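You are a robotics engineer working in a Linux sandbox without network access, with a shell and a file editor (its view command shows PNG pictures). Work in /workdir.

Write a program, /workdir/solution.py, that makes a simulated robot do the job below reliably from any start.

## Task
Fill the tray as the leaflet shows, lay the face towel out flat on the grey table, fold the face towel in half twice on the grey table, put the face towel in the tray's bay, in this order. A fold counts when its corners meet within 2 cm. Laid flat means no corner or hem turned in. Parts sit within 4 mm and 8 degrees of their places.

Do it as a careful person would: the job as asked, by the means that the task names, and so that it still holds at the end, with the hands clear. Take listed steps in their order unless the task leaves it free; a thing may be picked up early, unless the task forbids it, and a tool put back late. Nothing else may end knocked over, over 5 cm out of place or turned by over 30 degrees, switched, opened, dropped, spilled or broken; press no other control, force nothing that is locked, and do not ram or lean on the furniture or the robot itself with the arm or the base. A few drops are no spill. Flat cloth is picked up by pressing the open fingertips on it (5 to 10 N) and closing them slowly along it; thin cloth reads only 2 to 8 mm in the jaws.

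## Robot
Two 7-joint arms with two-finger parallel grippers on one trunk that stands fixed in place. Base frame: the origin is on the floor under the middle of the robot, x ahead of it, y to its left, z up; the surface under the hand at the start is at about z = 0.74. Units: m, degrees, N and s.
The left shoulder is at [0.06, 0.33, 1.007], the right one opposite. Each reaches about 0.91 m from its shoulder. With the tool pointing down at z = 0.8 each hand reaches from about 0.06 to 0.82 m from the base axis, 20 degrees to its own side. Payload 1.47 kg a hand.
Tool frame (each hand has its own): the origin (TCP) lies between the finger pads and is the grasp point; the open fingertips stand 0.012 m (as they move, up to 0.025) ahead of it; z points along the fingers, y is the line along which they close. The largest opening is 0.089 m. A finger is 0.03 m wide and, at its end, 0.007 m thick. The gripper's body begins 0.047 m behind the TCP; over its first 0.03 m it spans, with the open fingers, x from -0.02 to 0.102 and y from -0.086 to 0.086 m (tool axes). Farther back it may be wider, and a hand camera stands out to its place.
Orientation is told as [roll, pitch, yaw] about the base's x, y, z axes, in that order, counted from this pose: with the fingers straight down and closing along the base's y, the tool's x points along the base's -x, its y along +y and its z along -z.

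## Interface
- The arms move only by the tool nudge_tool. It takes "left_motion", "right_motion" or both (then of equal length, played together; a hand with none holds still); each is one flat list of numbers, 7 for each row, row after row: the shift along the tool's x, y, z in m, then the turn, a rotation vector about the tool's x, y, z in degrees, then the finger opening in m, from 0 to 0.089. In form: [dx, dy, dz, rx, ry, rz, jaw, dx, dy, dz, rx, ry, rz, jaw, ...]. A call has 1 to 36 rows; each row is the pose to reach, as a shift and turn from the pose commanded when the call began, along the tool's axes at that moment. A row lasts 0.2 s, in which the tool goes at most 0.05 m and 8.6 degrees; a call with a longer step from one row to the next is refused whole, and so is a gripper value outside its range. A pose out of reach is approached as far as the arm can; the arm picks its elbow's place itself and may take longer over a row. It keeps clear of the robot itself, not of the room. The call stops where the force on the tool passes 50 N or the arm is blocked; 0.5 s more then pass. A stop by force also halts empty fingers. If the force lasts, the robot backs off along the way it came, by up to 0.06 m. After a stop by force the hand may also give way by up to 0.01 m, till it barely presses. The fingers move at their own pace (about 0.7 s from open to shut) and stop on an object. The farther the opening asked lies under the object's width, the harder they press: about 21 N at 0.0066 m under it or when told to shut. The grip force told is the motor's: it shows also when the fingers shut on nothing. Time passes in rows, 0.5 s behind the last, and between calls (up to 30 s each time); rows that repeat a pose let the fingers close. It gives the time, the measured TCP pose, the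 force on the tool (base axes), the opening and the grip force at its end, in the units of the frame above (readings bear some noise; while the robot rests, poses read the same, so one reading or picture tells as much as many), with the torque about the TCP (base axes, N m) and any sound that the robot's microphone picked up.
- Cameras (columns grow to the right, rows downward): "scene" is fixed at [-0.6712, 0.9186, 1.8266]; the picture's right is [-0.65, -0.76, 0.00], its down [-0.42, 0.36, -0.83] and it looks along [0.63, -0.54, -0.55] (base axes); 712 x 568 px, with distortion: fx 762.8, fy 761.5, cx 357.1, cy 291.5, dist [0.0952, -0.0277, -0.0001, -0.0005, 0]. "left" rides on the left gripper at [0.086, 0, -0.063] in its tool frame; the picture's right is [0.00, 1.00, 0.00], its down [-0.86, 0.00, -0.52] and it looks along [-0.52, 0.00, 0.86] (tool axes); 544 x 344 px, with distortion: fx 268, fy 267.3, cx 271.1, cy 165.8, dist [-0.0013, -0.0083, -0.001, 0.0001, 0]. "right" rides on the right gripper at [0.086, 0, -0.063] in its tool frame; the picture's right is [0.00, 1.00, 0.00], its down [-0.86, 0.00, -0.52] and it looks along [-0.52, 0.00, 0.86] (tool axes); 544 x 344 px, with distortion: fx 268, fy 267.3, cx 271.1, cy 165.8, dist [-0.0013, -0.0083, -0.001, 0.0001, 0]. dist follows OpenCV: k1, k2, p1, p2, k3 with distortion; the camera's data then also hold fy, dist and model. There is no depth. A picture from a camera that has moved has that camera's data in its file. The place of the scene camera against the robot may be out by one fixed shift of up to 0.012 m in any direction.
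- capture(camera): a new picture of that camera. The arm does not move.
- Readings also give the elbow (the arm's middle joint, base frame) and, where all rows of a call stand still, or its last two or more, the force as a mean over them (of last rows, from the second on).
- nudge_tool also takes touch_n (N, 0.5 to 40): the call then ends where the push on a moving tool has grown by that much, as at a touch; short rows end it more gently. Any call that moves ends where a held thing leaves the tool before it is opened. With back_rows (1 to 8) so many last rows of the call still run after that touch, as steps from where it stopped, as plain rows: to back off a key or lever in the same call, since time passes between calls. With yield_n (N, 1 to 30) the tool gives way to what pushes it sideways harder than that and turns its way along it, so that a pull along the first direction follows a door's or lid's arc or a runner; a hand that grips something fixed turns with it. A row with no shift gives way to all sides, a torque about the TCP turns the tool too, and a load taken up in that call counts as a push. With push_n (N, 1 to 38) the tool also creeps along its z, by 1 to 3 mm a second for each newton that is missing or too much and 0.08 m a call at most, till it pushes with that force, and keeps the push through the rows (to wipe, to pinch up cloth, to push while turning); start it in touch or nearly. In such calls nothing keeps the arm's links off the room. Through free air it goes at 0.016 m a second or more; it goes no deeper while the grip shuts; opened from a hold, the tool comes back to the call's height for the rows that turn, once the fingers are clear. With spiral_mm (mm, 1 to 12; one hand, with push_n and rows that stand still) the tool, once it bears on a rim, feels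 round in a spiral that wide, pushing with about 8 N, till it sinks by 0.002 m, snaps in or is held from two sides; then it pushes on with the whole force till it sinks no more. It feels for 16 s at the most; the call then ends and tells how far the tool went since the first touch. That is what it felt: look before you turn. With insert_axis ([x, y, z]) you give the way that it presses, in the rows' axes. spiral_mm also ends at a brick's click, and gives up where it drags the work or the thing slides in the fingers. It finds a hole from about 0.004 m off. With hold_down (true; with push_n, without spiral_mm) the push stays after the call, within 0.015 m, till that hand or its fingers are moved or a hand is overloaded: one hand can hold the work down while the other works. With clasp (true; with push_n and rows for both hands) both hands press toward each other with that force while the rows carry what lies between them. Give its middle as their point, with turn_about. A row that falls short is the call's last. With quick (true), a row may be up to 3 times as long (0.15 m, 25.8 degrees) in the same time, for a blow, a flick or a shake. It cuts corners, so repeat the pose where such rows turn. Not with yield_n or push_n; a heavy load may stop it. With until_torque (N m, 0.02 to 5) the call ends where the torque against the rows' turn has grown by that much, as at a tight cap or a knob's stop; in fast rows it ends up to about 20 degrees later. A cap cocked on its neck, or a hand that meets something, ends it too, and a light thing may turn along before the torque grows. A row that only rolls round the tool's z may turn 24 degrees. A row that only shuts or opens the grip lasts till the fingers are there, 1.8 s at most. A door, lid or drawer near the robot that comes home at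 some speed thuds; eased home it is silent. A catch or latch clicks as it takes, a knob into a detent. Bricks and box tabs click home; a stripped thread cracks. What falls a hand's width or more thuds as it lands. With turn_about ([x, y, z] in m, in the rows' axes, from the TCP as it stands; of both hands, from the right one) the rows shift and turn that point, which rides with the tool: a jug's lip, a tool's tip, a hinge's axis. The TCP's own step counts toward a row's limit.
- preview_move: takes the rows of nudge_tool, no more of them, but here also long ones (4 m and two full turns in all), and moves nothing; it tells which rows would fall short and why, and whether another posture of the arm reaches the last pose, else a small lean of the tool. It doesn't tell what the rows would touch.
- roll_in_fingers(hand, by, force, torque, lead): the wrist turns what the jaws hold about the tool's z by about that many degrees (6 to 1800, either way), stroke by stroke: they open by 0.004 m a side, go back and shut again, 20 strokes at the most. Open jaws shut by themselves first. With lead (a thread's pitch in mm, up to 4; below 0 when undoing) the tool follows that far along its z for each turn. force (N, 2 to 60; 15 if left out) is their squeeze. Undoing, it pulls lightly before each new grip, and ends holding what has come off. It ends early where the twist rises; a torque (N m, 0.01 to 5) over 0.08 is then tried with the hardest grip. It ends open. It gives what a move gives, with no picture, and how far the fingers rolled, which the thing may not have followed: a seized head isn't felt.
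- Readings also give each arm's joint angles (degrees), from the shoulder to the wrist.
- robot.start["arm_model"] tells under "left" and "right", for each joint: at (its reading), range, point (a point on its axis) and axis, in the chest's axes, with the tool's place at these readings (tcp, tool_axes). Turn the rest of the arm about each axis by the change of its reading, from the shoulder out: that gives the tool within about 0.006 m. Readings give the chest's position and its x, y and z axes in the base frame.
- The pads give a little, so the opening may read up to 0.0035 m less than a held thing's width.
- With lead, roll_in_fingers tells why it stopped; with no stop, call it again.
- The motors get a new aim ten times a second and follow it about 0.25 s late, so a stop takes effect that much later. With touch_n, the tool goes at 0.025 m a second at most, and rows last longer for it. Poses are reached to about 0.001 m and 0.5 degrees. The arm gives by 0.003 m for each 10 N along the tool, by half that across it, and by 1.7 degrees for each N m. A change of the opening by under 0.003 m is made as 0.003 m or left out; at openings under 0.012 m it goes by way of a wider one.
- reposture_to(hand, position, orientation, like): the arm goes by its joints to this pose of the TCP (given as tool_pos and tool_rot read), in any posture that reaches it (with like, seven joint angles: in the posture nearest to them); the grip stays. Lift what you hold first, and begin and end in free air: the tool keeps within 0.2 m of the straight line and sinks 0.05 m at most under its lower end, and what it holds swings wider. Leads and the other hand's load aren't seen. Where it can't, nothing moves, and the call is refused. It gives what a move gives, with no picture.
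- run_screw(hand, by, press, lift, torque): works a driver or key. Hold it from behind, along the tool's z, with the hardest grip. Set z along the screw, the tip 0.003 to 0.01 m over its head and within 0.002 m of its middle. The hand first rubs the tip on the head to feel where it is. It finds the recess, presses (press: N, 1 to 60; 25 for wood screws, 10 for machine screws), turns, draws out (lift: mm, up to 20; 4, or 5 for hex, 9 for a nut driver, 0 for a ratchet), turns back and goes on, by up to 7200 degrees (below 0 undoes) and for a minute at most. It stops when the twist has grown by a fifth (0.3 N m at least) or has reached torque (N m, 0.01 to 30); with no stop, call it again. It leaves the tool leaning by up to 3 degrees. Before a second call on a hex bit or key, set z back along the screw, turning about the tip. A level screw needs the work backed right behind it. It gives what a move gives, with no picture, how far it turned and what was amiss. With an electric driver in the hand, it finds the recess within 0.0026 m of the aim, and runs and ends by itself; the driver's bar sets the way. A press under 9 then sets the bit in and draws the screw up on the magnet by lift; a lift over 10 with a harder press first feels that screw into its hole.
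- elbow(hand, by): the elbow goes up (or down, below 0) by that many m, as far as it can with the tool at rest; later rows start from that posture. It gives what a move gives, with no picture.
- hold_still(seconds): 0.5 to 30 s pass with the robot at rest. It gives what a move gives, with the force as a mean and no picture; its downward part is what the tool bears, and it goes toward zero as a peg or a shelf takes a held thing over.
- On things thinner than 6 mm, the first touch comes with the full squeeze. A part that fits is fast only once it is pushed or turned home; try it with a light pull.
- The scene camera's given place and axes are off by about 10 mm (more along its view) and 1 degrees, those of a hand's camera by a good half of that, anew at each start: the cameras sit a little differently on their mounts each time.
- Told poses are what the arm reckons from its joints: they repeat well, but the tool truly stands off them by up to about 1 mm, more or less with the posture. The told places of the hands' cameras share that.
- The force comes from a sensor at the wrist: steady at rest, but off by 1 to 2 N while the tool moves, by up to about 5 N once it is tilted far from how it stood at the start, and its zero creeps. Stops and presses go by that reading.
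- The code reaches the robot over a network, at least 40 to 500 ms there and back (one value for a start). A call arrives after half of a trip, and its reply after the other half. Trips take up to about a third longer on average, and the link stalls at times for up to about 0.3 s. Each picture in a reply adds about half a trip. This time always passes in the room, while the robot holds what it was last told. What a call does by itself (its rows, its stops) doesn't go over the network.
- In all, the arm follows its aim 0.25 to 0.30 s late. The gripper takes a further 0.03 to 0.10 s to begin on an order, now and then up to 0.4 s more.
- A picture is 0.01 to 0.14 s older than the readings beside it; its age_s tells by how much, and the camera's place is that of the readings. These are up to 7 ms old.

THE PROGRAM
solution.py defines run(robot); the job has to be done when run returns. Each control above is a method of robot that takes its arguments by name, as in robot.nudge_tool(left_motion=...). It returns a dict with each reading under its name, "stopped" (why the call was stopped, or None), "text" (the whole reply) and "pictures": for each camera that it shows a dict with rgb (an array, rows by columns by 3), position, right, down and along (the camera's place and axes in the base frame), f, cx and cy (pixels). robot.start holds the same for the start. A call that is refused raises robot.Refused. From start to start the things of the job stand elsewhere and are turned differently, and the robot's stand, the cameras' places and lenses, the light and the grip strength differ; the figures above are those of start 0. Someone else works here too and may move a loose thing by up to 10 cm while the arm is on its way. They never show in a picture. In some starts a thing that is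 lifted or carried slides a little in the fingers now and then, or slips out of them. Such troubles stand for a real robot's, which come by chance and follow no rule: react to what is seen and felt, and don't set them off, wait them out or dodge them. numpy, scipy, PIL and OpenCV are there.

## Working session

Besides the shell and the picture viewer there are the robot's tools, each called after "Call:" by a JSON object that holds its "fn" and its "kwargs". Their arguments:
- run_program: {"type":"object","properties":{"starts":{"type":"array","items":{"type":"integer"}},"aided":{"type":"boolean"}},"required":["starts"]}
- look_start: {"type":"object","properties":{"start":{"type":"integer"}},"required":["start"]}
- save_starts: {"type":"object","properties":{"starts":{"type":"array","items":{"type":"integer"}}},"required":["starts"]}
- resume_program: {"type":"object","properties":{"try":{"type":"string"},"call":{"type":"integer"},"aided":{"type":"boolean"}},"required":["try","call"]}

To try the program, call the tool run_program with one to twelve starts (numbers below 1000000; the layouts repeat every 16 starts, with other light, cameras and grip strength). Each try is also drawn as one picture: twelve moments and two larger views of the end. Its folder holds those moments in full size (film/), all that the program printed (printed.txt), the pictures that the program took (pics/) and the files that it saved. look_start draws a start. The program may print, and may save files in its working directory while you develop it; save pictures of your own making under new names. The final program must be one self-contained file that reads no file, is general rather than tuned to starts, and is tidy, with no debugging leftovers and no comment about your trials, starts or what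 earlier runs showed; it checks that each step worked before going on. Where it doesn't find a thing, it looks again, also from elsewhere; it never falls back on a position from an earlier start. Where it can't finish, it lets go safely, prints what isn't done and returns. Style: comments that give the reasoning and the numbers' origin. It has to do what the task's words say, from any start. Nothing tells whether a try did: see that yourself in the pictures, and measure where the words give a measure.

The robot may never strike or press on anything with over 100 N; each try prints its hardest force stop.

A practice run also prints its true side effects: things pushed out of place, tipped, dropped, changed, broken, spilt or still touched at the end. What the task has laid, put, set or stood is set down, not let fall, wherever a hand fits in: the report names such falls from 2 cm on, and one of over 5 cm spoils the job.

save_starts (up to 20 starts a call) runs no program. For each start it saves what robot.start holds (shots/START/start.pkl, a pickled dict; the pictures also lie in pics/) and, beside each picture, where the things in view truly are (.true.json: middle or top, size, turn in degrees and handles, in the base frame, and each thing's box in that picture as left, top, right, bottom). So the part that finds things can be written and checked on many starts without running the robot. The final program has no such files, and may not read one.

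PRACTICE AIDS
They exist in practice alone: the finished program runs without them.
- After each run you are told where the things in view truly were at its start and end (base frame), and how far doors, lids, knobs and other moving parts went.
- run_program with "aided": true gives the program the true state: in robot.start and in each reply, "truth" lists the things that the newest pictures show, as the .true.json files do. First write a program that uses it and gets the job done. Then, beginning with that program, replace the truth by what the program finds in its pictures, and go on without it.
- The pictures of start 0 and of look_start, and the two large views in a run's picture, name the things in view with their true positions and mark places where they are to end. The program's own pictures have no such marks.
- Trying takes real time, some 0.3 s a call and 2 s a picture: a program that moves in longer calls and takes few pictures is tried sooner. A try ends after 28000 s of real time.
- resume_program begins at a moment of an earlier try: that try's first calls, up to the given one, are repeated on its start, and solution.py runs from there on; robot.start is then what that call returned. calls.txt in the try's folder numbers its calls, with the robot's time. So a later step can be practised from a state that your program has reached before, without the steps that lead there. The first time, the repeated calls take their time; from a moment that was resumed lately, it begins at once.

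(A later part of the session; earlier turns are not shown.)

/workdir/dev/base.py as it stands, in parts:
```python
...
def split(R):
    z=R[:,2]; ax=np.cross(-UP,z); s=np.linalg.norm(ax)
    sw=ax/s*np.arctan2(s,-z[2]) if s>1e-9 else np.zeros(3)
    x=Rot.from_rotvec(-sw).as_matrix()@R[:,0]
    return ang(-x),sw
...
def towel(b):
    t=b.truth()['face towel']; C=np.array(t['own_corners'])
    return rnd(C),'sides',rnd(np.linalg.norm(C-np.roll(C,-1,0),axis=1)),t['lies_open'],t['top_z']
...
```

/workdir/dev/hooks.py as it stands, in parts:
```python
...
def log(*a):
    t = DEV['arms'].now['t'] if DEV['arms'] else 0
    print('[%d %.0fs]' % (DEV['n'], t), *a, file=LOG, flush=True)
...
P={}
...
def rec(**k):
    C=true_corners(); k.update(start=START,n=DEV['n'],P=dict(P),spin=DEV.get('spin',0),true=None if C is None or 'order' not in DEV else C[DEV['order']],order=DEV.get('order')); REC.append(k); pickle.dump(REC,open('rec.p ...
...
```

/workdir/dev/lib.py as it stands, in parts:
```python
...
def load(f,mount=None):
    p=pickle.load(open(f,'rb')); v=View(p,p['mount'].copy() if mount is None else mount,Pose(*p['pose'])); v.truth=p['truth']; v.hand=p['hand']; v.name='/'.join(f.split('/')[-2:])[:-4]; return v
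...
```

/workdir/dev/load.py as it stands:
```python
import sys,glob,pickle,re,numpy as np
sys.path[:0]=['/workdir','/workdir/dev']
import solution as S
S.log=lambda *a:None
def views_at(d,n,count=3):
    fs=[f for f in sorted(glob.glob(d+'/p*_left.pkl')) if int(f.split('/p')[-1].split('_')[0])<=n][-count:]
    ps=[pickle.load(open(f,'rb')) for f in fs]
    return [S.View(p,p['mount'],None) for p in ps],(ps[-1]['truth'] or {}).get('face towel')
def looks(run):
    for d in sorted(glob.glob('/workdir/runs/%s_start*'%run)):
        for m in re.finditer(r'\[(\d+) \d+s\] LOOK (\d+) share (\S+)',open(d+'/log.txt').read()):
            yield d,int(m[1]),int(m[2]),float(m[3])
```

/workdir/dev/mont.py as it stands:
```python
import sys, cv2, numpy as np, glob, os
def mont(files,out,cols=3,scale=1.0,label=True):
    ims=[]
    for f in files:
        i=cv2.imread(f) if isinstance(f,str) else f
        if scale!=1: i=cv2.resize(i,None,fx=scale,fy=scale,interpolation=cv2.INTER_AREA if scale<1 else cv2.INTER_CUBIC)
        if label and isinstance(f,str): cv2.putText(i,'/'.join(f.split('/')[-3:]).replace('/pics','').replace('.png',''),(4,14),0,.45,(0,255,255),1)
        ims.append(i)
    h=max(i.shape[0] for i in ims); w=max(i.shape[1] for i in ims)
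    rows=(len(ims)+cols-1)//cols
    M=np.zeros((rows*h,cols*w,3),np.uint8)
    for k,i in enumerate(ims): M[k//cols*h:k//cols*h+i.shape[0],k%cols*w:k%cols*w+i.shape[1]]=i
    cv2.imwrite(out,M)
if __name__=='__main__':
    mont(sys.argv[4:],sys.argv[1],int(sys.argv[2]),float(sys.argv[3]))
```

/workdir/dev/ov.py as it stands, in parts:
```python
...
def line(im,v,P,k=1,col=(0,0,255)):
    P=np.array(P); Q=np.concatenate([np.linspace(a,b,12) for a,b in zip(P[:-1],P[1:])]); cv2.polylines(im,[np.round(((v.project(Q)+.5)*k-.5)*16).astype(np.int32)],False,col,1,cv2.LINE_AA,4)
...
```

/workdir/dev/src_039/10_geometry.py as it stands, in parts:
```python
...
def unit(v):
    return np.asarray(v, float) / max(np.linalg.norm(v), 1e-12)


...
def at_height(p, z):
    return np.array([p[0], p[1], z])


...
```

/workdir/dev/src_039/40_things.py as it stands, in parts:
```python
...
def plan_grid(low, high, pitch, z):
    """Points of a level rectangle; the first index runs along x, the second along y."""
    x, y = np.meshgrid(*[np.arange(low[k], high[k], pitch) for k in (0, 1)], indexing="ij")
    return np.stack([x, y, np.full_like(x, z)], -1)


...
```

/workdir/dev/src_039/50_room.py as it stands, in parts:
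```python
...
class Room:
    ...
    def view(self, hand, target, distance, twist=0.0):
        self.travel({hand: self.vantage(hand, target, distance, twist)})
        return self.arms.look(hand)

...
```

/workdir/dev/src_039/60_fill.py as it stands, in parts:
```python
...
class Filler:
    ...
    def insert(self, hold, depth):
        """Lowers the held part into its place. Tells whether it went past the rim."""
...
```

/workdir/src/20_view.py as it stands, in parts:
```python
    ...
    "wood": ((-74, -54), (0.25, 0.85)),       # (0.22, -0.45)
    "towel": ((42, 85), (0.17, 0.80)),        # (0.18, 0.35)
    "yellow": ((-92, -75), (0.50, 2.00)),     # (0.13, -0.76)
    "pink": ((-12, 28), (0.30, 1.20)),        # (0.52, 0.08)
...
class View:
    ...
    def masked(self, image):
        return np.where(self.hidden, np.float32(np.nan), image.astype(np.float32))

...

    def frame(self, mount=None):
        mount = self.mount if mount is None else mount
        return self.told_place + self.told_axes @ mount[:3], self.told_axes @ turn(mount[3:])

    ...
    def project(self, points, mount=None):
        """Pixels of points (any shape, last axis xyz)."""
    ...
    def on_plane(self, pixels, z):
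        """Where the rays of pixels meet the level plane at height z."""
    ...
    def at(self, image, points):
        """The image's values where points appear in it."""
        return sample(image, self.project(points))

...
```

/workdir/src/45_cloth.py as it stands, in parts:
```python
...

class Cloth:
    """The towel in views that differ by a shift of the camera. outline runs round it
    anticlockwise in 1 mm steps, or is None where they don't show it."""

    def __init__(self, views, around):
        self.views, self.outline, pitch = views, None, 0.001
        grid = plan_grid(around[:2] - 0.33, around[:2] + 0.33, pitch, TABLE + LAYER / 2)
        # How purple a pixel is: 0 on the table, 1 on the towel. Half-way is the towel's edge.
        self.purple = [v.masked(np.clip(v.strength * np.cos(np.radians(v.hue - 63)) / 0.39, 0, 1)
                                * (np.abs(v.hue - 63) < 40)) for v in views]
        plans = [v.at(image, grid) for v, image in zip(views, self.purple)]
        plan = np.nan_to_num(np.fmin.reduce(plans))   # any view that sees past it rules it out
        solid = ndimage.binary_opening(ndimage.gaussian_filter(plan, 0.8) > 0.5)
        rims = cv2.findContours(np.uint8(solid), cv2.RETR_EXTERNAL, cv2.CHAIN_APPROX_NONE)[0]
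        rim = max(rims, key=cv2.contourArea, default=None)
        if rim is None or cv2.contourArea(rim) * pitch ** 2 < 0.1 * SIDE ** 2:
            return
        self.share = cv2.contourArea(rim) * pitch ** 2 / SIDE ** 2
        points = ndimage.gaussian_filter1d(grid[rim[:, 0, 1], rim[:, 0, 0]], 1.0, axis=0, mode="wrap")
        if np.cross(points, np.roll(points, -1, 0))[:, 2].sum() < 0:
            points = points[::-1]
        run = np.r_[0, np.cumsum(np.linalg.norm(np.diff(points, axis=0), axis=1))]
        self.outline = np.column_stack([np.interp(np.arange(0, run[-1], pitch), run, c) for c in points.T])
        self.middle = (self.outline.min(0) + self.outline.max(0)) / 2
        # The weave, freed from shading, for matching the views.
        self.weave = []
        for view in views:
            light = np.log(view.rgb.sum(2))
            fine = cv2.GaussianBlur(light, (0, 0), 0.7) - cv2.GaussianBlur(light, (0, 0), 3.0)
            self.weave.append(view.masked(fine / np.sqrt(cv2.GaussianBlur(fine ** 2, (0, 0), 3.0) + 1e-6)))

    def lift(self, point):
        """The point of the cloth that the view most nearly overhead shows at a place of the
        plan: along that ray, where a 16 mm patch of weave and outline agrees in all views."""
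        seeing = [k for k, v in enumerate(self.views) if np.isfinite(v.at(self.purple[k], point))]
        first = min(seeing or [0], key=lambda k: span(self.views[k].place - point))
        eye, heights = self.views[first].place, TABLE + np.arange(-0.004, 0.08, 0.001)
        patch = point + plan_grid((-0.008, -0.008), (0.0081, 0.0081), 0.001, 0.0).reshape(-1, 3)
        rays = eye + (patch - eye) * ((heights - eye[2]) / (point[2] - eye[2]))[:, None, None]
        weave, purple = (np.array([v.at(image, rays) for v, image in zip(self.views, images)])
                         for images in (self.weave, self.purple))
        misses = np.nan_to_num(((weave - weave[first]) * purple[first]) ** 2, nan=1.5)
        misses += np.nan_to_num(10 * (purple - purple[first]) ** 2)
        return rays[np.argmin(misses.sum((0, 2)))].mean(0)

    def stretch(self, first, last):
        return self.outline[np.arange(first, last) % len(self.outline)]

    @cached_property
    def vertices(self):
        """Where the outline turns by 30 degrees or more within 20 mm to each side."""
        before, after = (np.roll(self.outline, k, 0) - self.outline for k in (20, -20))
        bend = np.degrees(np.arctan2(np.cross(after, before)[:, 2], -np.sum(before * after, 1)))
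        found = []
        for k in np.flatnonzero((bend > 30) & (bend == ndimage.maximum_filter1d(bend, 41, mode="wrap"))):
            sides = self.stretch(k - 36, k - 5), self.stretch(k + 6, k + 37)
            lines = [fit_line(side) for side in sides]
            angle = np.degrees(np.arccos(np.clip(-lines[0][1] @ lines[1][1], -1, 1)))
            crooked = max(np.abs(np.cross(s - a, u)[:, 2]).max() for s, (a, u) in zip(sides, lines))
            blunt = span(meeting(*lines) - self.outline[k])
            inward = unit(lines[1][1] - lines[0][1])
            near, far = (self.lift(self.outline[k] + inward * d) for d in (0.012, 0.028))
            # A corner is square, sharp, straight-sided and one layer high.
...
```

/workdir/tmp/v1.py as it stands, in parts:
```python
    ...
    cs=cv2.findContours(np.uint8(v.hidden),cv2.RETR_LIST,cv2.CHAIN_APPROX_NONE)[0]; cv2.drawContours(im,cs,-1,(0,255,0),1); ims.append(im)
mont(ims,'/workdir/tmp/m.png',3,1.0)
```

```bash
cd /workdir; cat > tmp/t8.py <<'EOF'
import sys,glob,pickle,re,numpy as np,ast
for run in sys.argv[1:]:
  for d in sorted(glob.glob('/workdir/runs/%s_start*'%run)):
    try: R=pickle.load(open(d+'/rec.pkl','rb'))
    except Exception: continue
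    L=open(d+'/log.txt').read()
    J={int(l.split()[0]):[np.array(ast.literal_eval(x)) for x in re.findall(r'\[.*?\]',l)] for l in open(d+'/joints.txt')}
    for i,r in enumerate(R):
        if r['stage']==1 and i+2<len(R) and R[i+1]['stage']=='end2' and R[i+2]['stage']==2:
            e,h=R[i+1],R[i+2]; q=r['quad']; T0=r['true']; le=q[2]-q[1]; le/=np.linalg.norm(le); ah=np.cross(le,[0,0,1]); M=np.array([ah,le,[0,0,1]]).T
            w=[(m[2],float(m[4]),m[5],int(m[1]),float(m[3])) for m in re.finditer(r'\[(\d+) \d+s\]   pinch (\w+) end (\S+) w (\S+) corner\d (.*)',L) if r['n']<int(m[1])<e['n']][0]
            mm=lambda v:np.round(v@M*1e3).astype(int); s=lambda v:'(%3d %3d %3d)'%tuple(mm(v)); s2=lambda v:'(%3d %3d)'%tuple(mm(v)[:2])
            t=e['tips'][0]; F=h['true']; E=e['true']
            print('%3d'%mm(F[1]-F[2])[1],d[-12:].replace('_start',' '),'w %4.1f'%(w[1]*1e3),'nip-fr',s2(J[w[3]][2]-T0[1]),'nr-fr',s2(T0[0]-T0[1]),'| held L4',s(E[1]-t),'L3',s(E[0]-t),'landed L4',s2(F[1]-t),'L3',s2(F[0]-t),'| L1 moved',s2(F[2]-T0[2]),'tip-L1',s2(t-T0[2]),'| L4',s2(F[1]-F[2]),'L3',s2(F[0]-F[2]),'L2',s2(F[3]-F[2]))
EOF
python3 tmp/t8.py 044 040 | sort -n | cut -c1-250
```

```text
-83 044 674 w  7.2 nip-fr (-61  29) nr-fr ( -4   6) | held L4 (-10 -62  10) L3 ( 63  -5  24) landed L4 ( -3 -66) L3 ( 66  22) | L1 moved (  4  -2) tip-L1 (-62 -19) | L4 (-69 -83) L3 (  0   5) L2 (  1   3)
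-25 044 743 w  8.1 nip-fr (-62  26) nr-fr (  0   8) | held L4 ( 61   5   7) L3 ( 66  18  -5) landed L4 ( 66   5) L3 ( 68  18) | L1 moved (  3   2) tip-L1 (-61 -28) | L4 (  2 -25) L3 (  4 -12) L2 (  4  -6)
-22 044 646 w  8.4 nip-fr (-65  27) nr-fr (  4   9) | held L4 ( 54   4  15) L3 ( 64  19   7) landed L4 ( 59   8) L3 ( 67  21) | L1 moved (  0   0) tip-L1 (-56 -29) | L4 (  3 -22) L3 ( 12  -9) L2 ( 11  -2)
-18 044 692 w  6.0 nip-fr (-59  25) nr-fr (  5  10) | held L4 ( 44  -5  16) L3 ( 62  21   4) landed L4 ( 50   2) L3 ( 63  23) | L1 moved (  2  -1) tip-L1 (-60 -21) | L4 (-12 -18) L3 (  1   3) L2 (  9  -1)
-11 044 671 w  6.5 nip-fr (-51  28) nr-fr ( 13  12) | held L4 ( 42   1  24) L3 ( 59  26  -5) landed L4 ( 59  11) L3 ( 59  27) | L1 moved (  1   0) tip-L1 (-63 -22) | L4 ( -5 -11) L3 ( -5   5) L2 (  6   0)
-11 044 761 w  7.9 nip-fr (-61  25) nr-fr (  9  10) | held L4 ( 48 -16  27) L3 ( 65  25 -10) landed L4 ( 62  20) L3 ( 69  27) | L1 moved (  3   2) tip-L1 (-48 -28) | L4 ( 11 -11) L3 ( 19  -4) L2 ( 14   0)
 -8 044 705 w  6.5 nip-fr (-54  28) nr-fr ( 13  11) | held L4 ( 44   8  14) L3 ( 41  27  -3) landed L4 ( 46  15) L3 ( 43  28) | L1 moved ( -3   5) tip-L1 (-58 -17) | L4 ( -9  -8) L3 (-13   5) L2 (  3   5)
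 -8 044 725 w 10.8 nip-fr (-69  26) nr-fr ( -1   3) | held L4 ( 59  17   6) L3 ( 63  29  -4) landed L4 ( 66  16) L3 ( 64  29) | L1 moved (  1  -1) tip-L1 (-61 -25) | L4 (  4  -8) L3 (  1   5) L2 (  7   0)
 -7 044 692 w 10.0 nip-fr (-48  31) nr-fr ( 20  13) | held L4 ( 48   7   4) L3 ( 55  23  -5) landed L4 ( 47  11) L3 ( 57  24) | L1 moved (  3  -1) tip-L1 (-54 -19) | L4 (-10  -7) L3 (  0   6) L2 ( 12   4)
 -7 044 780 w  7.1 nip-fr (-64  27) nr-fr (  9   6) | held L4 ( 53   9  15) L3 ( 65  23   1) landed L4 ( 63  14) L3 ( 68  23) | L1 moved (  2   0) tip-L1 (-59 -21) | L4 (  2  -7) L3 (  7   2) L2 (  8   1)
 -7 044 780 w 11.1 nip-fr (-65  28) nr-fr (  4  17) | held L4 ( 50 -21  30) L3 ( 67  21  -7) landed L4 ( 63  16) L3 ( 68  22) | L1 moved (  2   1) tip-L1 (-62 -21) | L4 ( -1  -7) L3 (  4  -1) L2 (  7   1)
 -6 044 743 w  8.4 nip-fr (-62  25) nr-fr (  7   6) | held L4 ( 45 -17  29) L3 ( 68  24   0) landed L4 ( 62  17) L3 ( 69  25) | L1 moved (  1   1) tip-L1 (-61 -22) | L4 (  0  -6) L3 (  7   2) L2 (  2   3)
 -6 044 794 w 10.8 nip-fr (-63  30) nr-fr (  7  14) | held L4 ( 59  14  13) L3 ( 69  28  -8) landed L4 ( 66  18) L3 ( 72  27) | L1 moved (  3   1) tip-L1 (-66 -23) | L4 ( -4  -6) L3 (  3   2) L2 ( -4   5)
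  5 040 483 w  7.2 nip-fr (-24  29) nr-fr ( 21  10) | held L4 ( 21  -1   4) L3 ( 45  22   3) landed L4 ( 25  15) L3 ( 45  23) | L1 moved (  0   0) tip-L1 (-37 -10) | L4 (-12   5) L3 (  8  13) L2 (  9   4)
  5 040 516 w  7.2 nip-fr (-65  28) nr-fr (  8   7) | held L4 ( 58  11   9) L3 ( 64  22  -3) landed L4 ( 60  13) L3 ( 64  22) | L1 moved (  2  -1) tip-L1 (-75 -10) | L4 (-17   5) L3 (-13  13) L2 ( -2   4)
  5 040 571 w 10.8 nip-fr (-67  26) nr-fr (  5   8) | held L4 ( 54   2  24) L3 ( 67  22  -6) landed L4 ( 61  12) L3 ( 70  21) | L1 moved (  1  -3) tip-L1 (-73 -10) | L4 (-13   5) L3 ( -4  14) L2 ( -2   5)
  6 044 638 w  7.6 nip-fr (-63  28) nr-fr (  5   7) | held L4 ( 45 -16  31) L3 ( 67  24  -1) landed L4 ( 61  23) L3 ( 69  24) | L1 moved (  1  -2) tip-L1 (-61 -19) | L4 ( -1   6) L3 (  7   7) L2 (  2   7)
 10 040 589 w  7.9 nip-fr (-36  28) nr-fr (  9   6) | held L4 ( 29 -13   7) L3 ( 43  24   5) landed L4 ( 39  22) L3 ( 45  26) | L1 moved ( -1   0) tip-L1 (-42 -11) | L4 ( -2  10) L3 (  3  15) L2 (  7   2)
 13 040 400 w 11.2 nip-fr (-51  27) nr-fr (  5   9) | held L4 ( 48  -5  21) L3 ( 57  22  14) landed L4 ( 53  26) L3 ( 60  29) | L1 moved (  1   0) tip-L1 (-62 -13) | L4 (-10  13) L3 ( -3  16) L2 (  2   4)
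 13 040 466 w 10.7 nip-fr (-70  27) nr-fr (  1   3) | held L4 ( 58  23   4) L3 ( 67  33  -2) landed L4 ( 67  24) L3 ( 69  31) | L1 moved ( -1  -1) tip-L1 (-76 -12) | L4 ( -8  13) L3 ( -6  20) L2 ( -1   2)
 17 040 536 w 10.5 nip-fr (-42  29) nr-fr ( -2   8) | held L4 ( 40 -10   8) L3 ( 35  27   9) landed L4 ( 44  25) L3 ( 39  28) | L1 moved (  2  -1) tip-L1 (-46 -10) | L4 ( -4  17) L3 ( -9  20) L2 ( -1   4)
```

```bash
cd /workdir; cat > tmp/v2.py <<'EOF'
import sys; sys.path.insert(0,'/workdir/dev')
from load import *
import cv2
from mont import mont
ims=[]; stage=int(sys.argv[2])
for d in sorted(glob.glob('/workdir/runs/%s_start*'%sys.argv[1])):
    try: R=pickle.load(open(d+'/rec.pkl','rb'))
    except Exception: continue
    for r in R:
        if r['stage']==stage:
            vs,_=views_at(d,r['n']); T=r['true']; c=T[2]; row=[]
            for v in vs:
                g=S.plan_grid(c[:2]-[.07,.07],c[:2]+[.03,.03],.0005,.74+.02+.006*(stage==3))[::-1,::-1]
                im=np.nan_to_num(v.at(v.rgb.mean(2),g)); m=np.median(im[100:,100:]); im=np.clip((im/m-.55)*330,0,255).astype(np.uint8); im=cv2.cvtColor(im,cv2.COLOR_GRAY2BGR)
                for k,col in zip((2,3,0,1),((255,0,0),(0,255,0),(0,255,255),(0,0,255))):
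                    p=v.on_plane(v.project(T[k]),g[0,0,2]); cv2.circle(im,(int((g[0,0,1]-p[1])/.0005),int((g[0,0,0]-p[0])/.0005)),3,col,-1)
                cv2.putText(im,d[-3:]+str(np.round((v.place-c)*100).astype(int)),(2,195),0,.45,(255,0,255),1); ims.append(im)
mont(ims,'/workdir/tmp/m.png',9,.9)
EOF
cd tmp; python3 v2.py 044 2
```

```text
(no output)
```

View /workdir/tmp/m.png

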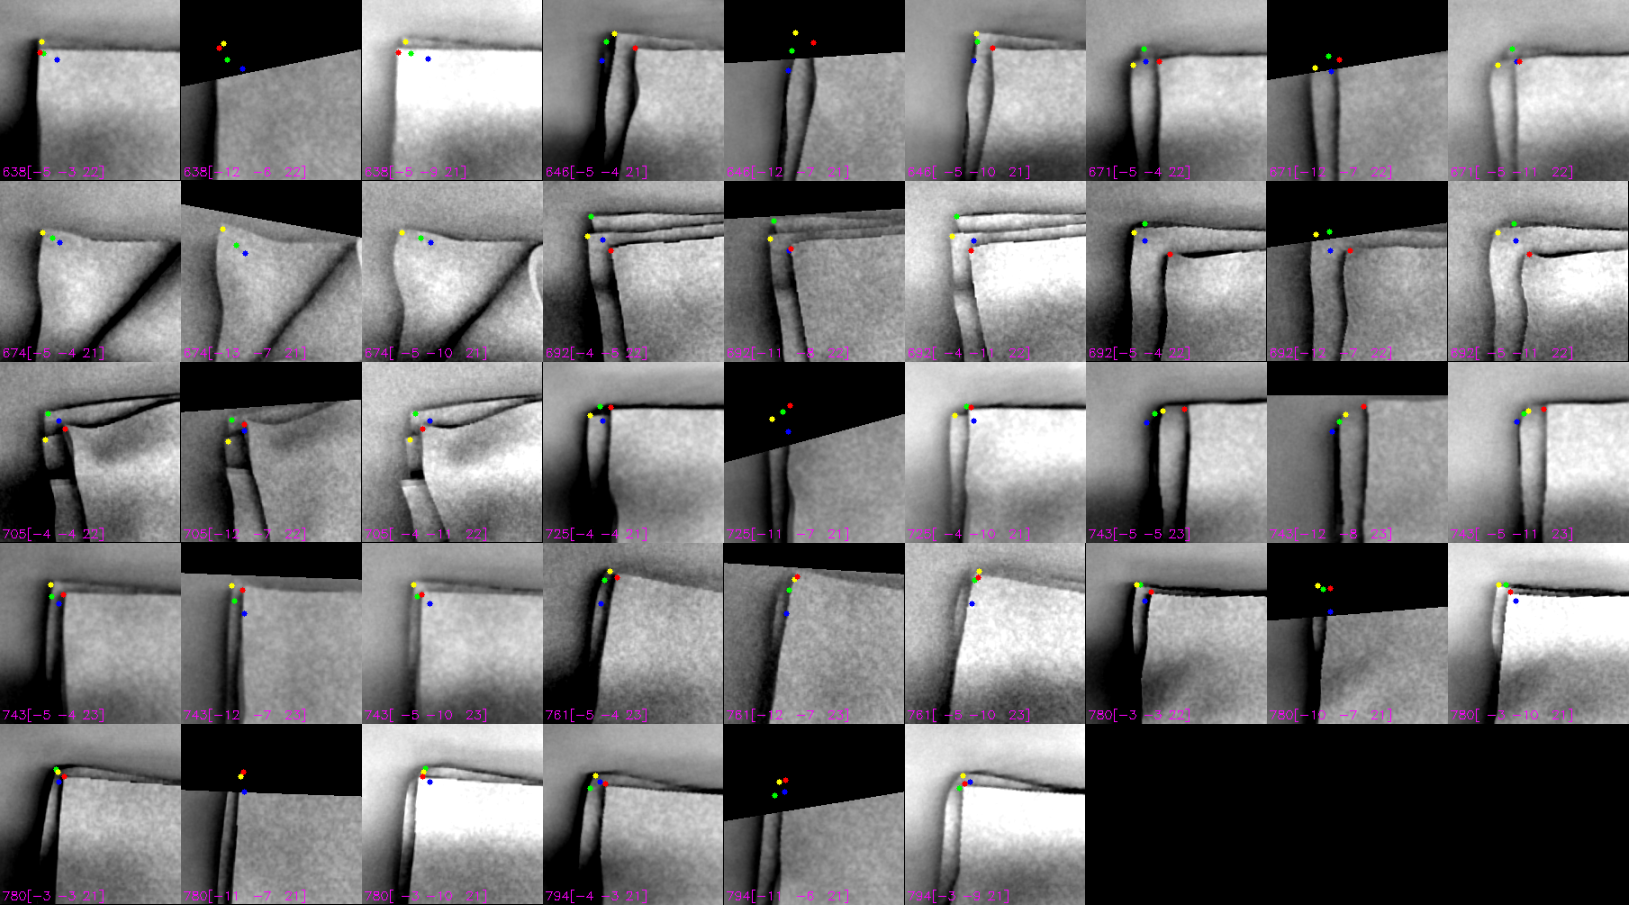

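```bash
cd /workdir; python3 - <<'EOF'
p='src/20_view.py'; s=open(p).read()
s=s.replace('''    "towel": ((42, 85), (0.17, 0.80)),        # (0.18, 0.35)
''','')
s=s.replace('''    def frame(self, mount=None):''','''    @cached_property
    def purple(self):
        """0 on the table, 1 on the towel, whose tint is (0.18, 0.35). Half-way is its edge."""
        share = np.clip(self.strength * np.cos(np.radians(self.hue - 63)) / 0.39, 0, 1)
        return self.masked(share * (np.abs(self.hue - 63) < 40))

    def frame(self, mount=None):''')
open(p,'w').write(s)
p='src/45_cloth.py'; s=open(p).read()
s=s.replace('''        # How purple a pixel is: 0 on the table, 1 on the towel. Half-way is the towel's edge.
        self.purple = [v.masked(np.clip(v.strength * np.cos(np.radians(v.hue - 63)) / 0.39, 0, 1)
                                * (np.abs(v.hue - 63) < 40)) for v in views]
        plans = [v.at(image, grid) for v, image in zip(views, self.purple)]
''','''        plans = [view.at(view.purple, grid) for view in views]
''')
s=s.replace("np.isfinite(v.at(self.purple[k], point))","np.isfinite(v.at(v.purple, point))")
s=s.replace('''        weave, purple = (np.array([v.at(image, rays) for v, image in zip(self.views, images)])
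                         for images in (self.weave, self.purple))
''','''        weave = np.array([v.at(image, rays) for v, image in zip(self.views, self.weave)])
        purple = np.array([v.at(v.purple, rays) for v in self.views])
''')
s=s.replace('''class Cloth:''','''def layer_ends(view, corner, outward):
    """Looks at an open corner of the folded towel from above. Gives the corners of the top layer
    and of the whole stack; outward holds the directions of the two edges that meet there."""
    steps = np.arange(-0.07, 0.025, 0.0005)
    grid = corner + steps[:, None, None] * outward[0] + steps[:, None] * outward[1]
    light = np.nan_to_num(view.at(np.log(view.light), grid))
    bare = ndimage.gaussian_filter(np.nan_to_num(view.at(view.purple, grid), nan=1.0), 2) < 0.5
    # A hem casts a sharp dark line. Shadows and the weave stay under a third of this steepness.
    falls = [ndimage.gaussian_filter(light, sigma, order) < -P.get('steep', 0.014)
             for sigma, order in (((1.5, 5), (1, 0)), ((5, 1.5), (0, 1)))]
    found = []
    for ends in ([bare | fall for fall in falls], [bare, bare]):
        first = [np.argmax(end, axis) for axis, end in enumerate(ends)]
        at = np.array([50, 50])
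        for _ in range(4):                    # each edge is read 4 to 20 mm before the other one
            at = np.array([np.median(first[k][max(at[1 - k] - 40, 0):max(at[1 - k] - 8, 1)])
                           for k in (0, 1)], int)
        found.append(grid[tuple(at)])
    return found


class Cloth:''')
open(p,'w').write(s)
EOF
grep -n '"towel"' src/*.py; sh dev/build.sh h1; cat > tmp/v2.py <<'EOF'
import sys; sys.path.insert(0,'/workdir/dev')
from load import *
import cv2
from mont import mont
ims=[]; stage=int(sys.argv[2]); S.P['steep']=float(sys.argv[3])
for d in sorted(glob.glob('/workdir/runs/%s_start*'%sys.argv[1])):
    try: R=pickle.load(open(d+'/rec.pkl','rb'))
    except Exception: continue
    for r in R:
        if r['stage']==stage:
            vs,_=views_at(d,r['n']); T=r['true']; q=r['quad']; c=S.at_height(q[2],.74+.021+.006*(stage==3)); a=S.unit(q[2]-q[3]); out=np.array([a,np.cross(S.UP,a)]); txt=d[-3:]
            for v in (vs[0],vs[2]):
                top,stack=S.layer_ends(v,c,out); TP=v.on_plane(v.project(T),c[2])
                txt+='  T err %s U err %s'%(np.round(out@(top-TP[1])*1e3),np.round(((stack-TP)@out.T).min(0)*1e3))
                g=S.plan_grid(c[:2]-[.07,.07],c[:2]+[.03,.03],.0005,c[2])[::-1,::-1]
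                im=np.nan_to_num(v.at(v.rgb.mean(2),g)); m=np.median(im[100:,100:]); im=np.clip((im/m-.55)*330,0,255).astype(np.uint8); im=cv2.cvtColor(im,cv2.COLOR_GRAY2BGR)
                px=lambda p:(int((g[0,0,1]-p[1])/.0005),int((g[0,0,0]-p[0])/.0005))
                for k,col in zip((2,3,0,1),((255,0,0),(0,255,0),(0,255,255),(0,0,255))): cv2.circle(im,px(TP[k]),2,col,-1)
                cv2.circle(im,px(top),5,(0,0,255),1); cv2.circle(im,px(stack),5,(255,255,0),1)
                cv2.putText(im,d[-3:],(2,195),0,.45,(255,0,255),1); ims.append(im)
            print(txt)
mont(ims,'/workdir/tmp/m.png',8,.9)
EOF
cd tmp; python3 v2.py 044 2 .014;  python3 v2.py 044 3 .014
```

```text
638  T err [ 0. -1.] U err [2. 2.]  T err [ 1. -1.] U err [2. 1.]
646  T err [-1. -4.] U err [ 1. -0.]  T err [-1. -3.] U err [1. 2.]
671  T err [ 0. -1.] U err [0. 2.]  T err [0. 1.] U err [0. 3.]
674  T err [21. 55.] U err [1. 2.]  T err [31. 46.] U err [1. 4.]
692  T err [ 1. -3.] U err [1. 1.]  T err [ 2. -1.] U err [0. 2.]
692  T err [-4.  1.] U err [2. 2.]  T err [-4.  3.] U err [1. 4.]
705  T err [-24.  -6.] U err [2. 0.]  T err [-23.  -1.] U err [ 2. -1.]
725  T err [-3. -1.] U err [-1.  3.]  T err [-3. -0.] U err [-1.  3.]
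743  T err [ 1. -5.] U err [ 2. -1.]  T err [ 1. -3.] U err [2. 0.]
743  T err [-1. -2.] U err [2. 2.]  T err [-1. -1.] U err [2. 1.]
761  T err [ 1. -0.] U err [3. 3.]  T err [0. 2.] U err [2. 7.]
780  T err [-3. -0.] U err [-0.  3.]  T err [-3.  1.] U err [-0.  3.]
780  T err [-1. -1.] U err [2. 3.]  T err [-2.  1.] U err [1. 8.]
794  T err [-3. -1.] U err [2. 3.]  T err [-3. -1.] U err [2. 6.]
638  T err [-1. -2.] U err [-0. -1.]  T err [-1. -3.] U err [ -0. -69.]
646  T err [-3. -3.] U err [-0. -0.]  T err [-3. -3.] U err [-0.  1.]
671  T err [ 1. -3.] U err [1. 0.]  T err [ 1. -1.] U err [0. 2.]
674  T err [-2. -1.] U err [2. 3.]  T err [ -2. -10.] U err [ -2. -60.]
692  T err [ 1. -3.] U err [-1. -1.]  T err [ 1. -2.] U err [ -1. -63.]
692  T err [-3. -2.] U err [ 1. -0.]  T err [-3. -2.] U err [ -3. -63.]
705  T err [ 0. -3.] U err [2. 1.]  T err [ 0. -6.] U err [  3. -61.]
725  T err [-1. -0.] U err [-0.  2.]  T err [-1. -6.] U err [ -2. -60.]
743  T err [-0. -4.] U err [ 0. -1.]  T err [ 1. -2.] U err [  2. -63.]
743  T err [-1. -3.] U err [1. 0.]  T err [-1. -8.] U err [1. 0.]
761  T err [ 1. -1.] U err [3. 4.]  T err [ 0. -8.] U err [3. 7.]
780  T err [-2. -0.] U err [-2.  1.]  T err [-1. -6.] U err [ -2. -66.]
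780  T err [-0. -1.] U err [1. 3.]  T err [-15. -16.] U err [ -3. -58.]
794  T err [-3. -1.] U err [-1.  4.]  T err [ -4. -11.] U err [ -3. -57.]
```

```bash
cd /workdir; ls; wc -l src/*.py dev/*.py; cat src/10_geometry.py src/20_view.py
```

```text
dev
pics
runs
shots
solution.py
src
start0
tmp
   185 src/10_geometry.py
   127 src/20_view.py
   131 src/30_robot.py
   229 src/40_things.py
   155 src/45_cloth.py
   236 src/50_room.py
   201 src/60_fill.py
   281 src/70_towel.py
   152 src/80_fold.py
   158 dev/base.py
    25 dev/col.py
    23 dev/crop.py
    28 dev/e1.py
    24 dev/e10.py
     5 dev/e11.py
    26 dev/e12.py
    27 dev/e2.py
    32 dev/e3.py
    29 dev/e4.py
    29 dev/e5.py
    12 dev/e6.py
    30 dev/e7.py
    26 dev/e8.py
    17 dev/e9.py
     5 dev/f1.py
    54 dev/fit_dims.py
     7 dev/g1.py
    13 dev/g2.py
    19 dev/g3.py
    90 dev/g4.py
    36 dev/g5.py
    17 dev/h1.py
    15 dev/h2.py
    17 dev/h3.py
    15 dev/h4.py
    23 dev/h5.py
    90 dev/hooks.py
    25 dev/layouts.py
     9 dev/lib.py
    12 dev/load.py
     5 dev/looks.py
    25 dev/mock.py
    15 dev/mont.py
    23 dev/ov.py
    29 dev/st1.py
    18 dev/stagepics.py
     3 dev/t.py
    16 dev/view.py
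  2769 total
from collections import namedtuple
from functools import cached_property

import cv2
import numpy as np
from scipy import ndimage
from scipy.optimize import least_squares
from scipy.spatial.transform import Rotation

# ---------------------------------------------------------------------------------------
# Geometry. Metres and degrees in the robot's base frame unless said otherwise.
# ---------------------------------------------------------------------------------------

TABLE = 0.74                                  # height of the table top, from the job's data
UP = np.array([0.0, 0.0, 1.0])
HANDS = ("left", "right")
OTHER = {"left": "right", "right": "left"}
SHOULDER = {"left": np.array([0.06, 0.33, 1.007]), "right": np.array([0.06, -0.33, 1.007])}
FINGERS_DOWN = np.diag([-1.0, 1.0, -1.0])     # the tool's axes at roll = pitch = yaw = 0
OPEN = 0.089
CAMERA_AT = np.array([0.086, 0.0, -0.063])    # a hand's camera in its tool frame
CAMERA_PITCH = 31.3                           # its view against the fingers: asin(0.52)

# A hand's pose, told by the point midway between the fingertips: they touch things first.
Pose = namedtuple("Pose", "tip axes jaw")


class Unfinished(Exception):
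    """A step cannot be done; the text says why."""


def best_of(options):
    """The option whose first entry, its score, is the highest."""
    return max(options, key=lambda option: option[0])


def unit(v):
    return np.asarray(v, float) / max(np.linalg.norm(v), 1e-12)


def level(v):
    """The horizontal part of a vector."""
    return np.array([v[0], v[1], 0.0])


def at_height(p, z):
    return np.array([p[0], p[1], z])


def span(v):
    """Horizontal length."""
    return float(np.hypot(v[0], v[1]))


def heading(degrees):
    return np.array([np.cos(np.radians(degrees)), np.sin(np.radians(degrees)), 0.0])


def bearing(v):
    return float(np.degrees(np.arctan2(v[1], v[0])))


def wrap(degrees):
    return (degrees + 180.0) % 360.0 - 180.0


def turn(vector):
    """Rotation matrix of a rotation vector in degrees."""
    return Rotation.from_rotvec(vector, degrees=True).as_matrix()


def leaned(axes, by, toward):
    """The same tool axes with the fingers swung from straight down toward a bearing."""
    return turn(np.cross(heading(toward), UP) * by) @ axes


def facing(yaw, lean=0.0, toward=0.0):
    """Tool axes with the camera looking along the bearing yaw and the jaws closing across it."""
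    return leaned(turn(UP * yaw) @ FINGERS_DOWN, lean, toward)


def yaw_and_swing(axes):
    """Splits tool axes into a yaw about the vertical and the swing (rotation vector) after it."""
    pivot = np.cross(-UP, axes[:, 2])
    swing = unit(pivot) * np.degrees(np.arctan2(np.linalg.norm(pivot), -axes[2, 2]))
    return bearing(turn(-swing) @ -axes[:, 0]), swing


def tip_lead(jaw):
    """How far the fingertips stand ahead of the TCP. They swing on 55 mm links, which gives
    the stated 12 mm when open and 25 mm at most."""
    return np.sqrt(0.055 ** 2 - (jaw / 2 - 0.0086) ** 2) - 0.030


def tcp_of(pose):
    return pose.tip - pose.axes[:, 2] * tip_lead(pose.jaw)


def opened(pose, jaw):
    """The pose after the jaws alone have moved: the TCP stays, the fingertips swing."""
    return Pose(tcp_of(pose) + pose.axes[:, 2] * tip_lead(jaw), pose.axes, jaw)


def raised(pose, by):
    return pose._replace(tip=pose.tip + UP * by)


def at_least(pose, z):
    return raised(pose, max(0.0, z - pose.tip[2]))


def stretch_of(hand, pose):
    """From the shoulder to the wrist joint, which by the arm model lies 0.247 behind the TCP
    and 0.076 off the tool's axis."""
    along = pose.axes[:, 2]
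    v = tcp_of(pose) - 0.247 * along - SHOULDER[hand]
    axial = v @ along
    return np.hypot(axial, np.linalg.norm(v - axial * along) - 0.076)


def in_reach(hand, pose):
    """The elbow allows a stretch of 0.12 to 0.649; near both ends the arm moves badly."""
    return 0.17 < stretch_of(hand, pose) < 0.632


def wrist_twist(hand, pose):
    """The yaw against the arm's own bearing, 0 to 360: the last joint ends near 0 and 360."""
    return (yaw_and_swing(pose.axes)[0] - bearing(pose.tip - SHOULDER[hand])) % 360.0


def twist_ok(hand, pose, margin=25.0):
    return margin < wrist_twist(hand, pose) < 360.0 - margin


def reaching(hand, tip, axes, jaw):
    """The pose asked for, leaned from or toward the shoulder just as far as the reach needs."""
    tip = np.asarray(tip, float)
    way = -1 if stretch_of(hand, Pose(tip, axes, jaw)) < 0.4 else 1
    for lean in range(0, 66):
        pose = Pose(tip, leaned(axes, way * lean, bearing(tip - SHOULDER[hand])), jaw)
        if in_reach(hand, pose):
            break
    return pose


def drawn_in(hand, pose):
    """A pose on the way somewhere, shifted level toward the shoulder as far as the reach needs."""
    for _ in range(30):
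        if stretch_of(hand, pose) < 0.632:
            break
        pose = pose._replace(tip=pose.tip + 0.005 * unit(level(SHOULDER[hand] - pose.tip)))
    return pose


def looking(hand, target, distance, yaw):
    """The pose that shows a target to a hand's camera from straight above, or else swung round
    the target toward or away from the shoulder as far as an easy reach needs."""
    target = np.asarray(target, float)
    axes = facing(yaw, CAMERA_PITCH, yaw + 180.0)
    offset = UP * distance + axes @ (UP * tip_lead(OPEN) - CAMERA_AT)
    for by in sorted(range(-40, 61, 2), key=abs):
        swing = leaned(np.eye(3), by, bearing(target - SHOULDER[hand]))
        pose = Pose(target + swing @ offset, swing @ axes, OPEN)
        if 0.27 < stretch_of(hand, pose) < 0.62:
            break
    return pose


def hand_balls(pose):
    """Centres and radii of balls that cover a gripper, as the other hand's camera shows it:
    x, y in the tool's axes, distance behind the fingertips, radius."""
    pad, link = pose.jaw / 2 + 0.006, 0.05 + 0.3 * pose.jaw
    paired = [(x, pad, back, 0.007) for x in (-0.008, 0.008) for back in (0.007, 0.02, 0.033)]
    paired += [(0, pad + 0.002, 0.047, 0.013), (0, (pad + link) / 2, 0.062, 0.011),
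               (0, link, 0.078, 0.011), (0, 0.028, 0.089, 0.028), (0, 0.02, 0.13, 0.036)]
    single = [(0, 0, 0.089, 0.028), (0, 0, 0.18, 0.046), (0, 0, 0.24, 0.06),     # palm, wrist
              (-0.04, 0, 0.12, 0.025), (0.06, 0, 0.125, 0.012), (0.095, 0, 0.097, 0.023)]
    balls = np.vstack([paired, np.array(paired) * [1, -1, 1, 1], single])
    return pose.tip + (balls[:, :3] * [1, 1, -1]) @ pose.axes.T, balls[:, 3]


def hands_gap(one, other):
    (centres, radii), (others, their_radii) = hand_balls(one), hand_balls(other)
    return float((np.linalg.norm(centres[:, None] - others, axis=2) - radii[:, None] - their_radii).min())


# ---------------------------------------------------------------------------------------
# Pictures
# ---------------------------------------------------------------------------------------

# A tint is (ln red/green, ln blue/green) against the grey of the table, which takes out both
# shade and the camera's colour cast. Each stuff has a range of hues (the tint's angle, in
# degrees) and of strengths (its length), set round the tint that it shows in the pictures.
STUFF = {
    "wood": ((-74, -54), (0.25, 0.85)),       # (0.22, -0.45)
    "yellow": ((-92, -75), (0.50, 2.00)),     # (0.13, -0.76)
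    "pink": ((-12, 28), (0.30, 1.20)),        # (0.52, 0.08)
    "orange": ((-64, -30), (0.72, 2.50)),     # (0.61, -0.77)
    "green": ((-160, -110), (0.35, 1.50)),    # (-0.48, -0.53)
    "blue": ((110, 150), (0.28, 1.20)),       # (-0.30, 0.35)
    "grey": ((-180, 180), (0.00, 0.13)),
}


def sample(image, pixels):
    """The image between its pixels; NaN outside it."""
    flat = np.asarray(pixels, np.float32).reshape(-1, 2)
    values = ndimage.map_coordinates(image, flat.T[::-1], np.float32, order=1, cval=np.nan)
    return values.reshape(np.shape(pixels)[:-1])


class View:
    """One picture of a hand's camera. mount is that camera's error on its mount (a shift and
    a rotation vector in its own axes); it is shared, so older views gain from a calibration."""

    def __init__(self, picture, mount, pose):
        self.mount, self.pose = mount, pose
        self.told_place = np.asarray(picture["position"], float)
        told = np.column_stack([picture[k] for k in ("right", "down", "along")])
        self.told_axes = Rotation.from_matrix(told).as_matrix()
        self.focal = np.array([picture["f"], picture.get("fy", picture["f"])])
        self.centre = np.array([picture["cx"], picture["cy"]])
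        self.dist = np.asarray(picture.get("dist", np.zeros(5)), float)

        # Exposure and cast change with each picture. The table is the commonest near-grey
        # in it; no cast is stronger than 0.16, and the 2 levels added calm the darkest pixels.
        rgb = np.asarray(picture["rgb"], np.float32) + 2.0
        few = rgb[::4, ::4].reshape(-1, 3)
        cast = np.log(few[:, ::2] / few[:, 1:2]) - [0.02, -0.06]
        greys = few[(np.abs(cast).max(1) < 0.16) & (few[:, 1] > 50)]
        self.rgb = rgb / (np.median(greys, 0) if len(greys) > 200 else np.float32(120.0))
        smooth = cv2.GaussianBlur(self.rgb, (0, 0), 0.8)
        self.light, self.white = smooth.mean(2), smooth.min(2)
        self.warmth = smooth[..., 0] - smooth[..., 2]
        red, blue = (np.log(smooth[..., k] / smooth[..., 1]) for k in (0, 2))
        self.hue, self.strength = np.degrees(np.arctan2(blue, red)), np.hypot(red, blue)

        # The hand's own fingers: black, and reaching in from the picture's lower edge. In their
        # darkest parts the tint is mere grain.
        dark = (self.light < 0.3) | (self.light < 0.42) & (self.strength < 0.22)
        dark[:len(dark) // 2] = False
        parts = ndimage.label(ndimage.binary_opening(dark, iterations=2))[0]
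        fingers = np.isin(parts, parts[-3]) & (parts > 0)
        self.hidden = ndimage.binary_dilation(ndimage.binary_fill_holes(fingers), iterations=4)

    def masked(self, image):
        return np.where(self.hidden, np.float32(np.nan), image.astype(np.float32))

    def shows(self, stuff):
        """1 where the picture has that stuff's colour, 0 where not, NaN behind the fingers."""
        (low, high), (weak, strong) = STUFF[stuff]
        return self.masked((self.hue >= low) & (self.hue <= high) & (self.light > 0.12)
                           & (self.strength >= weak) & (self.strength <= strong))

    @cached_property
    def purple(self):
        """0 on the table, 1 on the towel, whose tint is (0.18, 0.35). Half-way is its edge."""
        share = np.clip(self.strength * np.cos(np.radians(self.hue - 63)) / 0.39, 0, 1)
        return self.masked(share * (np.abs(self.hue - 63) < 40))

    def frame(self, mount=None):
        mount = self.mount if mount is None else mount
        return self.told_place + self.told_axes @ mount[:3], self.told_axes @ turn(mount[3:])

    @property
    def place(self):
        return self.frame()[0]

    def project(self, points, mount=None):
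        """Pixels of points (any shape, last axis xyz)."""
        place, axes = self.frame(mount)
        local = (np.asarray(points) - place) @ axes
        depth = np.maximum(local[..., 2], 1e-3)
        x, y = local[..., 0] / depth, local[..., 1] / depth
        k1, k2, p1, p2, k3 = self.dist
        r2 = np.minimum(x * x + y * y, 2.0)   # the lens model only holds inside the picture
        radial = 1 + r2 * (k1 + r2 * (k2 + r2 * k3))
        bent = [x * radial + 2 * p1 * x * y + p2 * (r2 + 2 * x * x),
                y * radial + 2 * p2 * x * y + p1 * (r2 + 2 * y * y)]
        return np.stack(bent, -1) * self.focal + self.centre

    def on_plane(self, pixels, z):
        """Where the rays of pixels meet the level plane at height z."""
        pixels = np.asarray(pixels, float)
        ideal = cv2.undistortPoints(((pixels - self.centre) / self.focal).reshape(-1, 1, 2),
                                    np.eye(3), self.dist).reshape(-1, 2)
        place, axes = self.frame()
        rays = np.column_stack([ideal, np.ones(len(ideal))]) @ axes.T
        reach = (z - place[2]) / np.minimum(rays[:, 2], -1e-3)
        return (place + rays * reach[:, None]).reshape(pixels.shape[:-1] + (3,))

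    def at(self, image, points):
        """The image's values where points appear in it."""
        return sample(image, self.project(points))

    def edges(self, image, points, outward, reach, least):
        """Looks up to reach pixels to both sides of a model's level edge for the steepest
        outward fall of the image, if it is at least that much a pixel. Gives which points
        have one, its pixel, and the edge's normal in the picture."""
        here = self.project(points)
        along = self.project(points + 1e-4 * np.cross(UP, outward)) - here
        normal = along[:, ::-1] * [1, -1] / np.linalg.norm(along, axis=1, keepdims=True)
        normal *= np.sign(np.sum(normal * (self.project(points + 1e-4 * outward) - here), 1))[:, None]
        offsets = np.arange(-reach - 1, reach + 1.1, 0.5)
        profile = sample(self.masked(image), here[:, None] + normal[:, None] * offsets[:, None])
        fall = np.nan_to_num(profile[:, :-2] - profile[:, 2:])
        best = 1 + np.argmax(fall[:, 1:-1] * np.exp(-(offsets[2:-2] / reach) ** 2), 1)
        before, peak, after = (fall[np.arange(len(best)), best + k] for k in (-1, 0, 1))
        nudge = np.clip((after - before) / np.maximum(4 * peak - 2 * before - 2 * after, 1e-6), -1, 1)
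        found = (peak > least) & np.isfinite(profile[:, np.abs(offsets) <= 4]).all(1)
        return found, here + normal * (offsets[best + 1] + 0.5 * nudge)[:, None], normal
```

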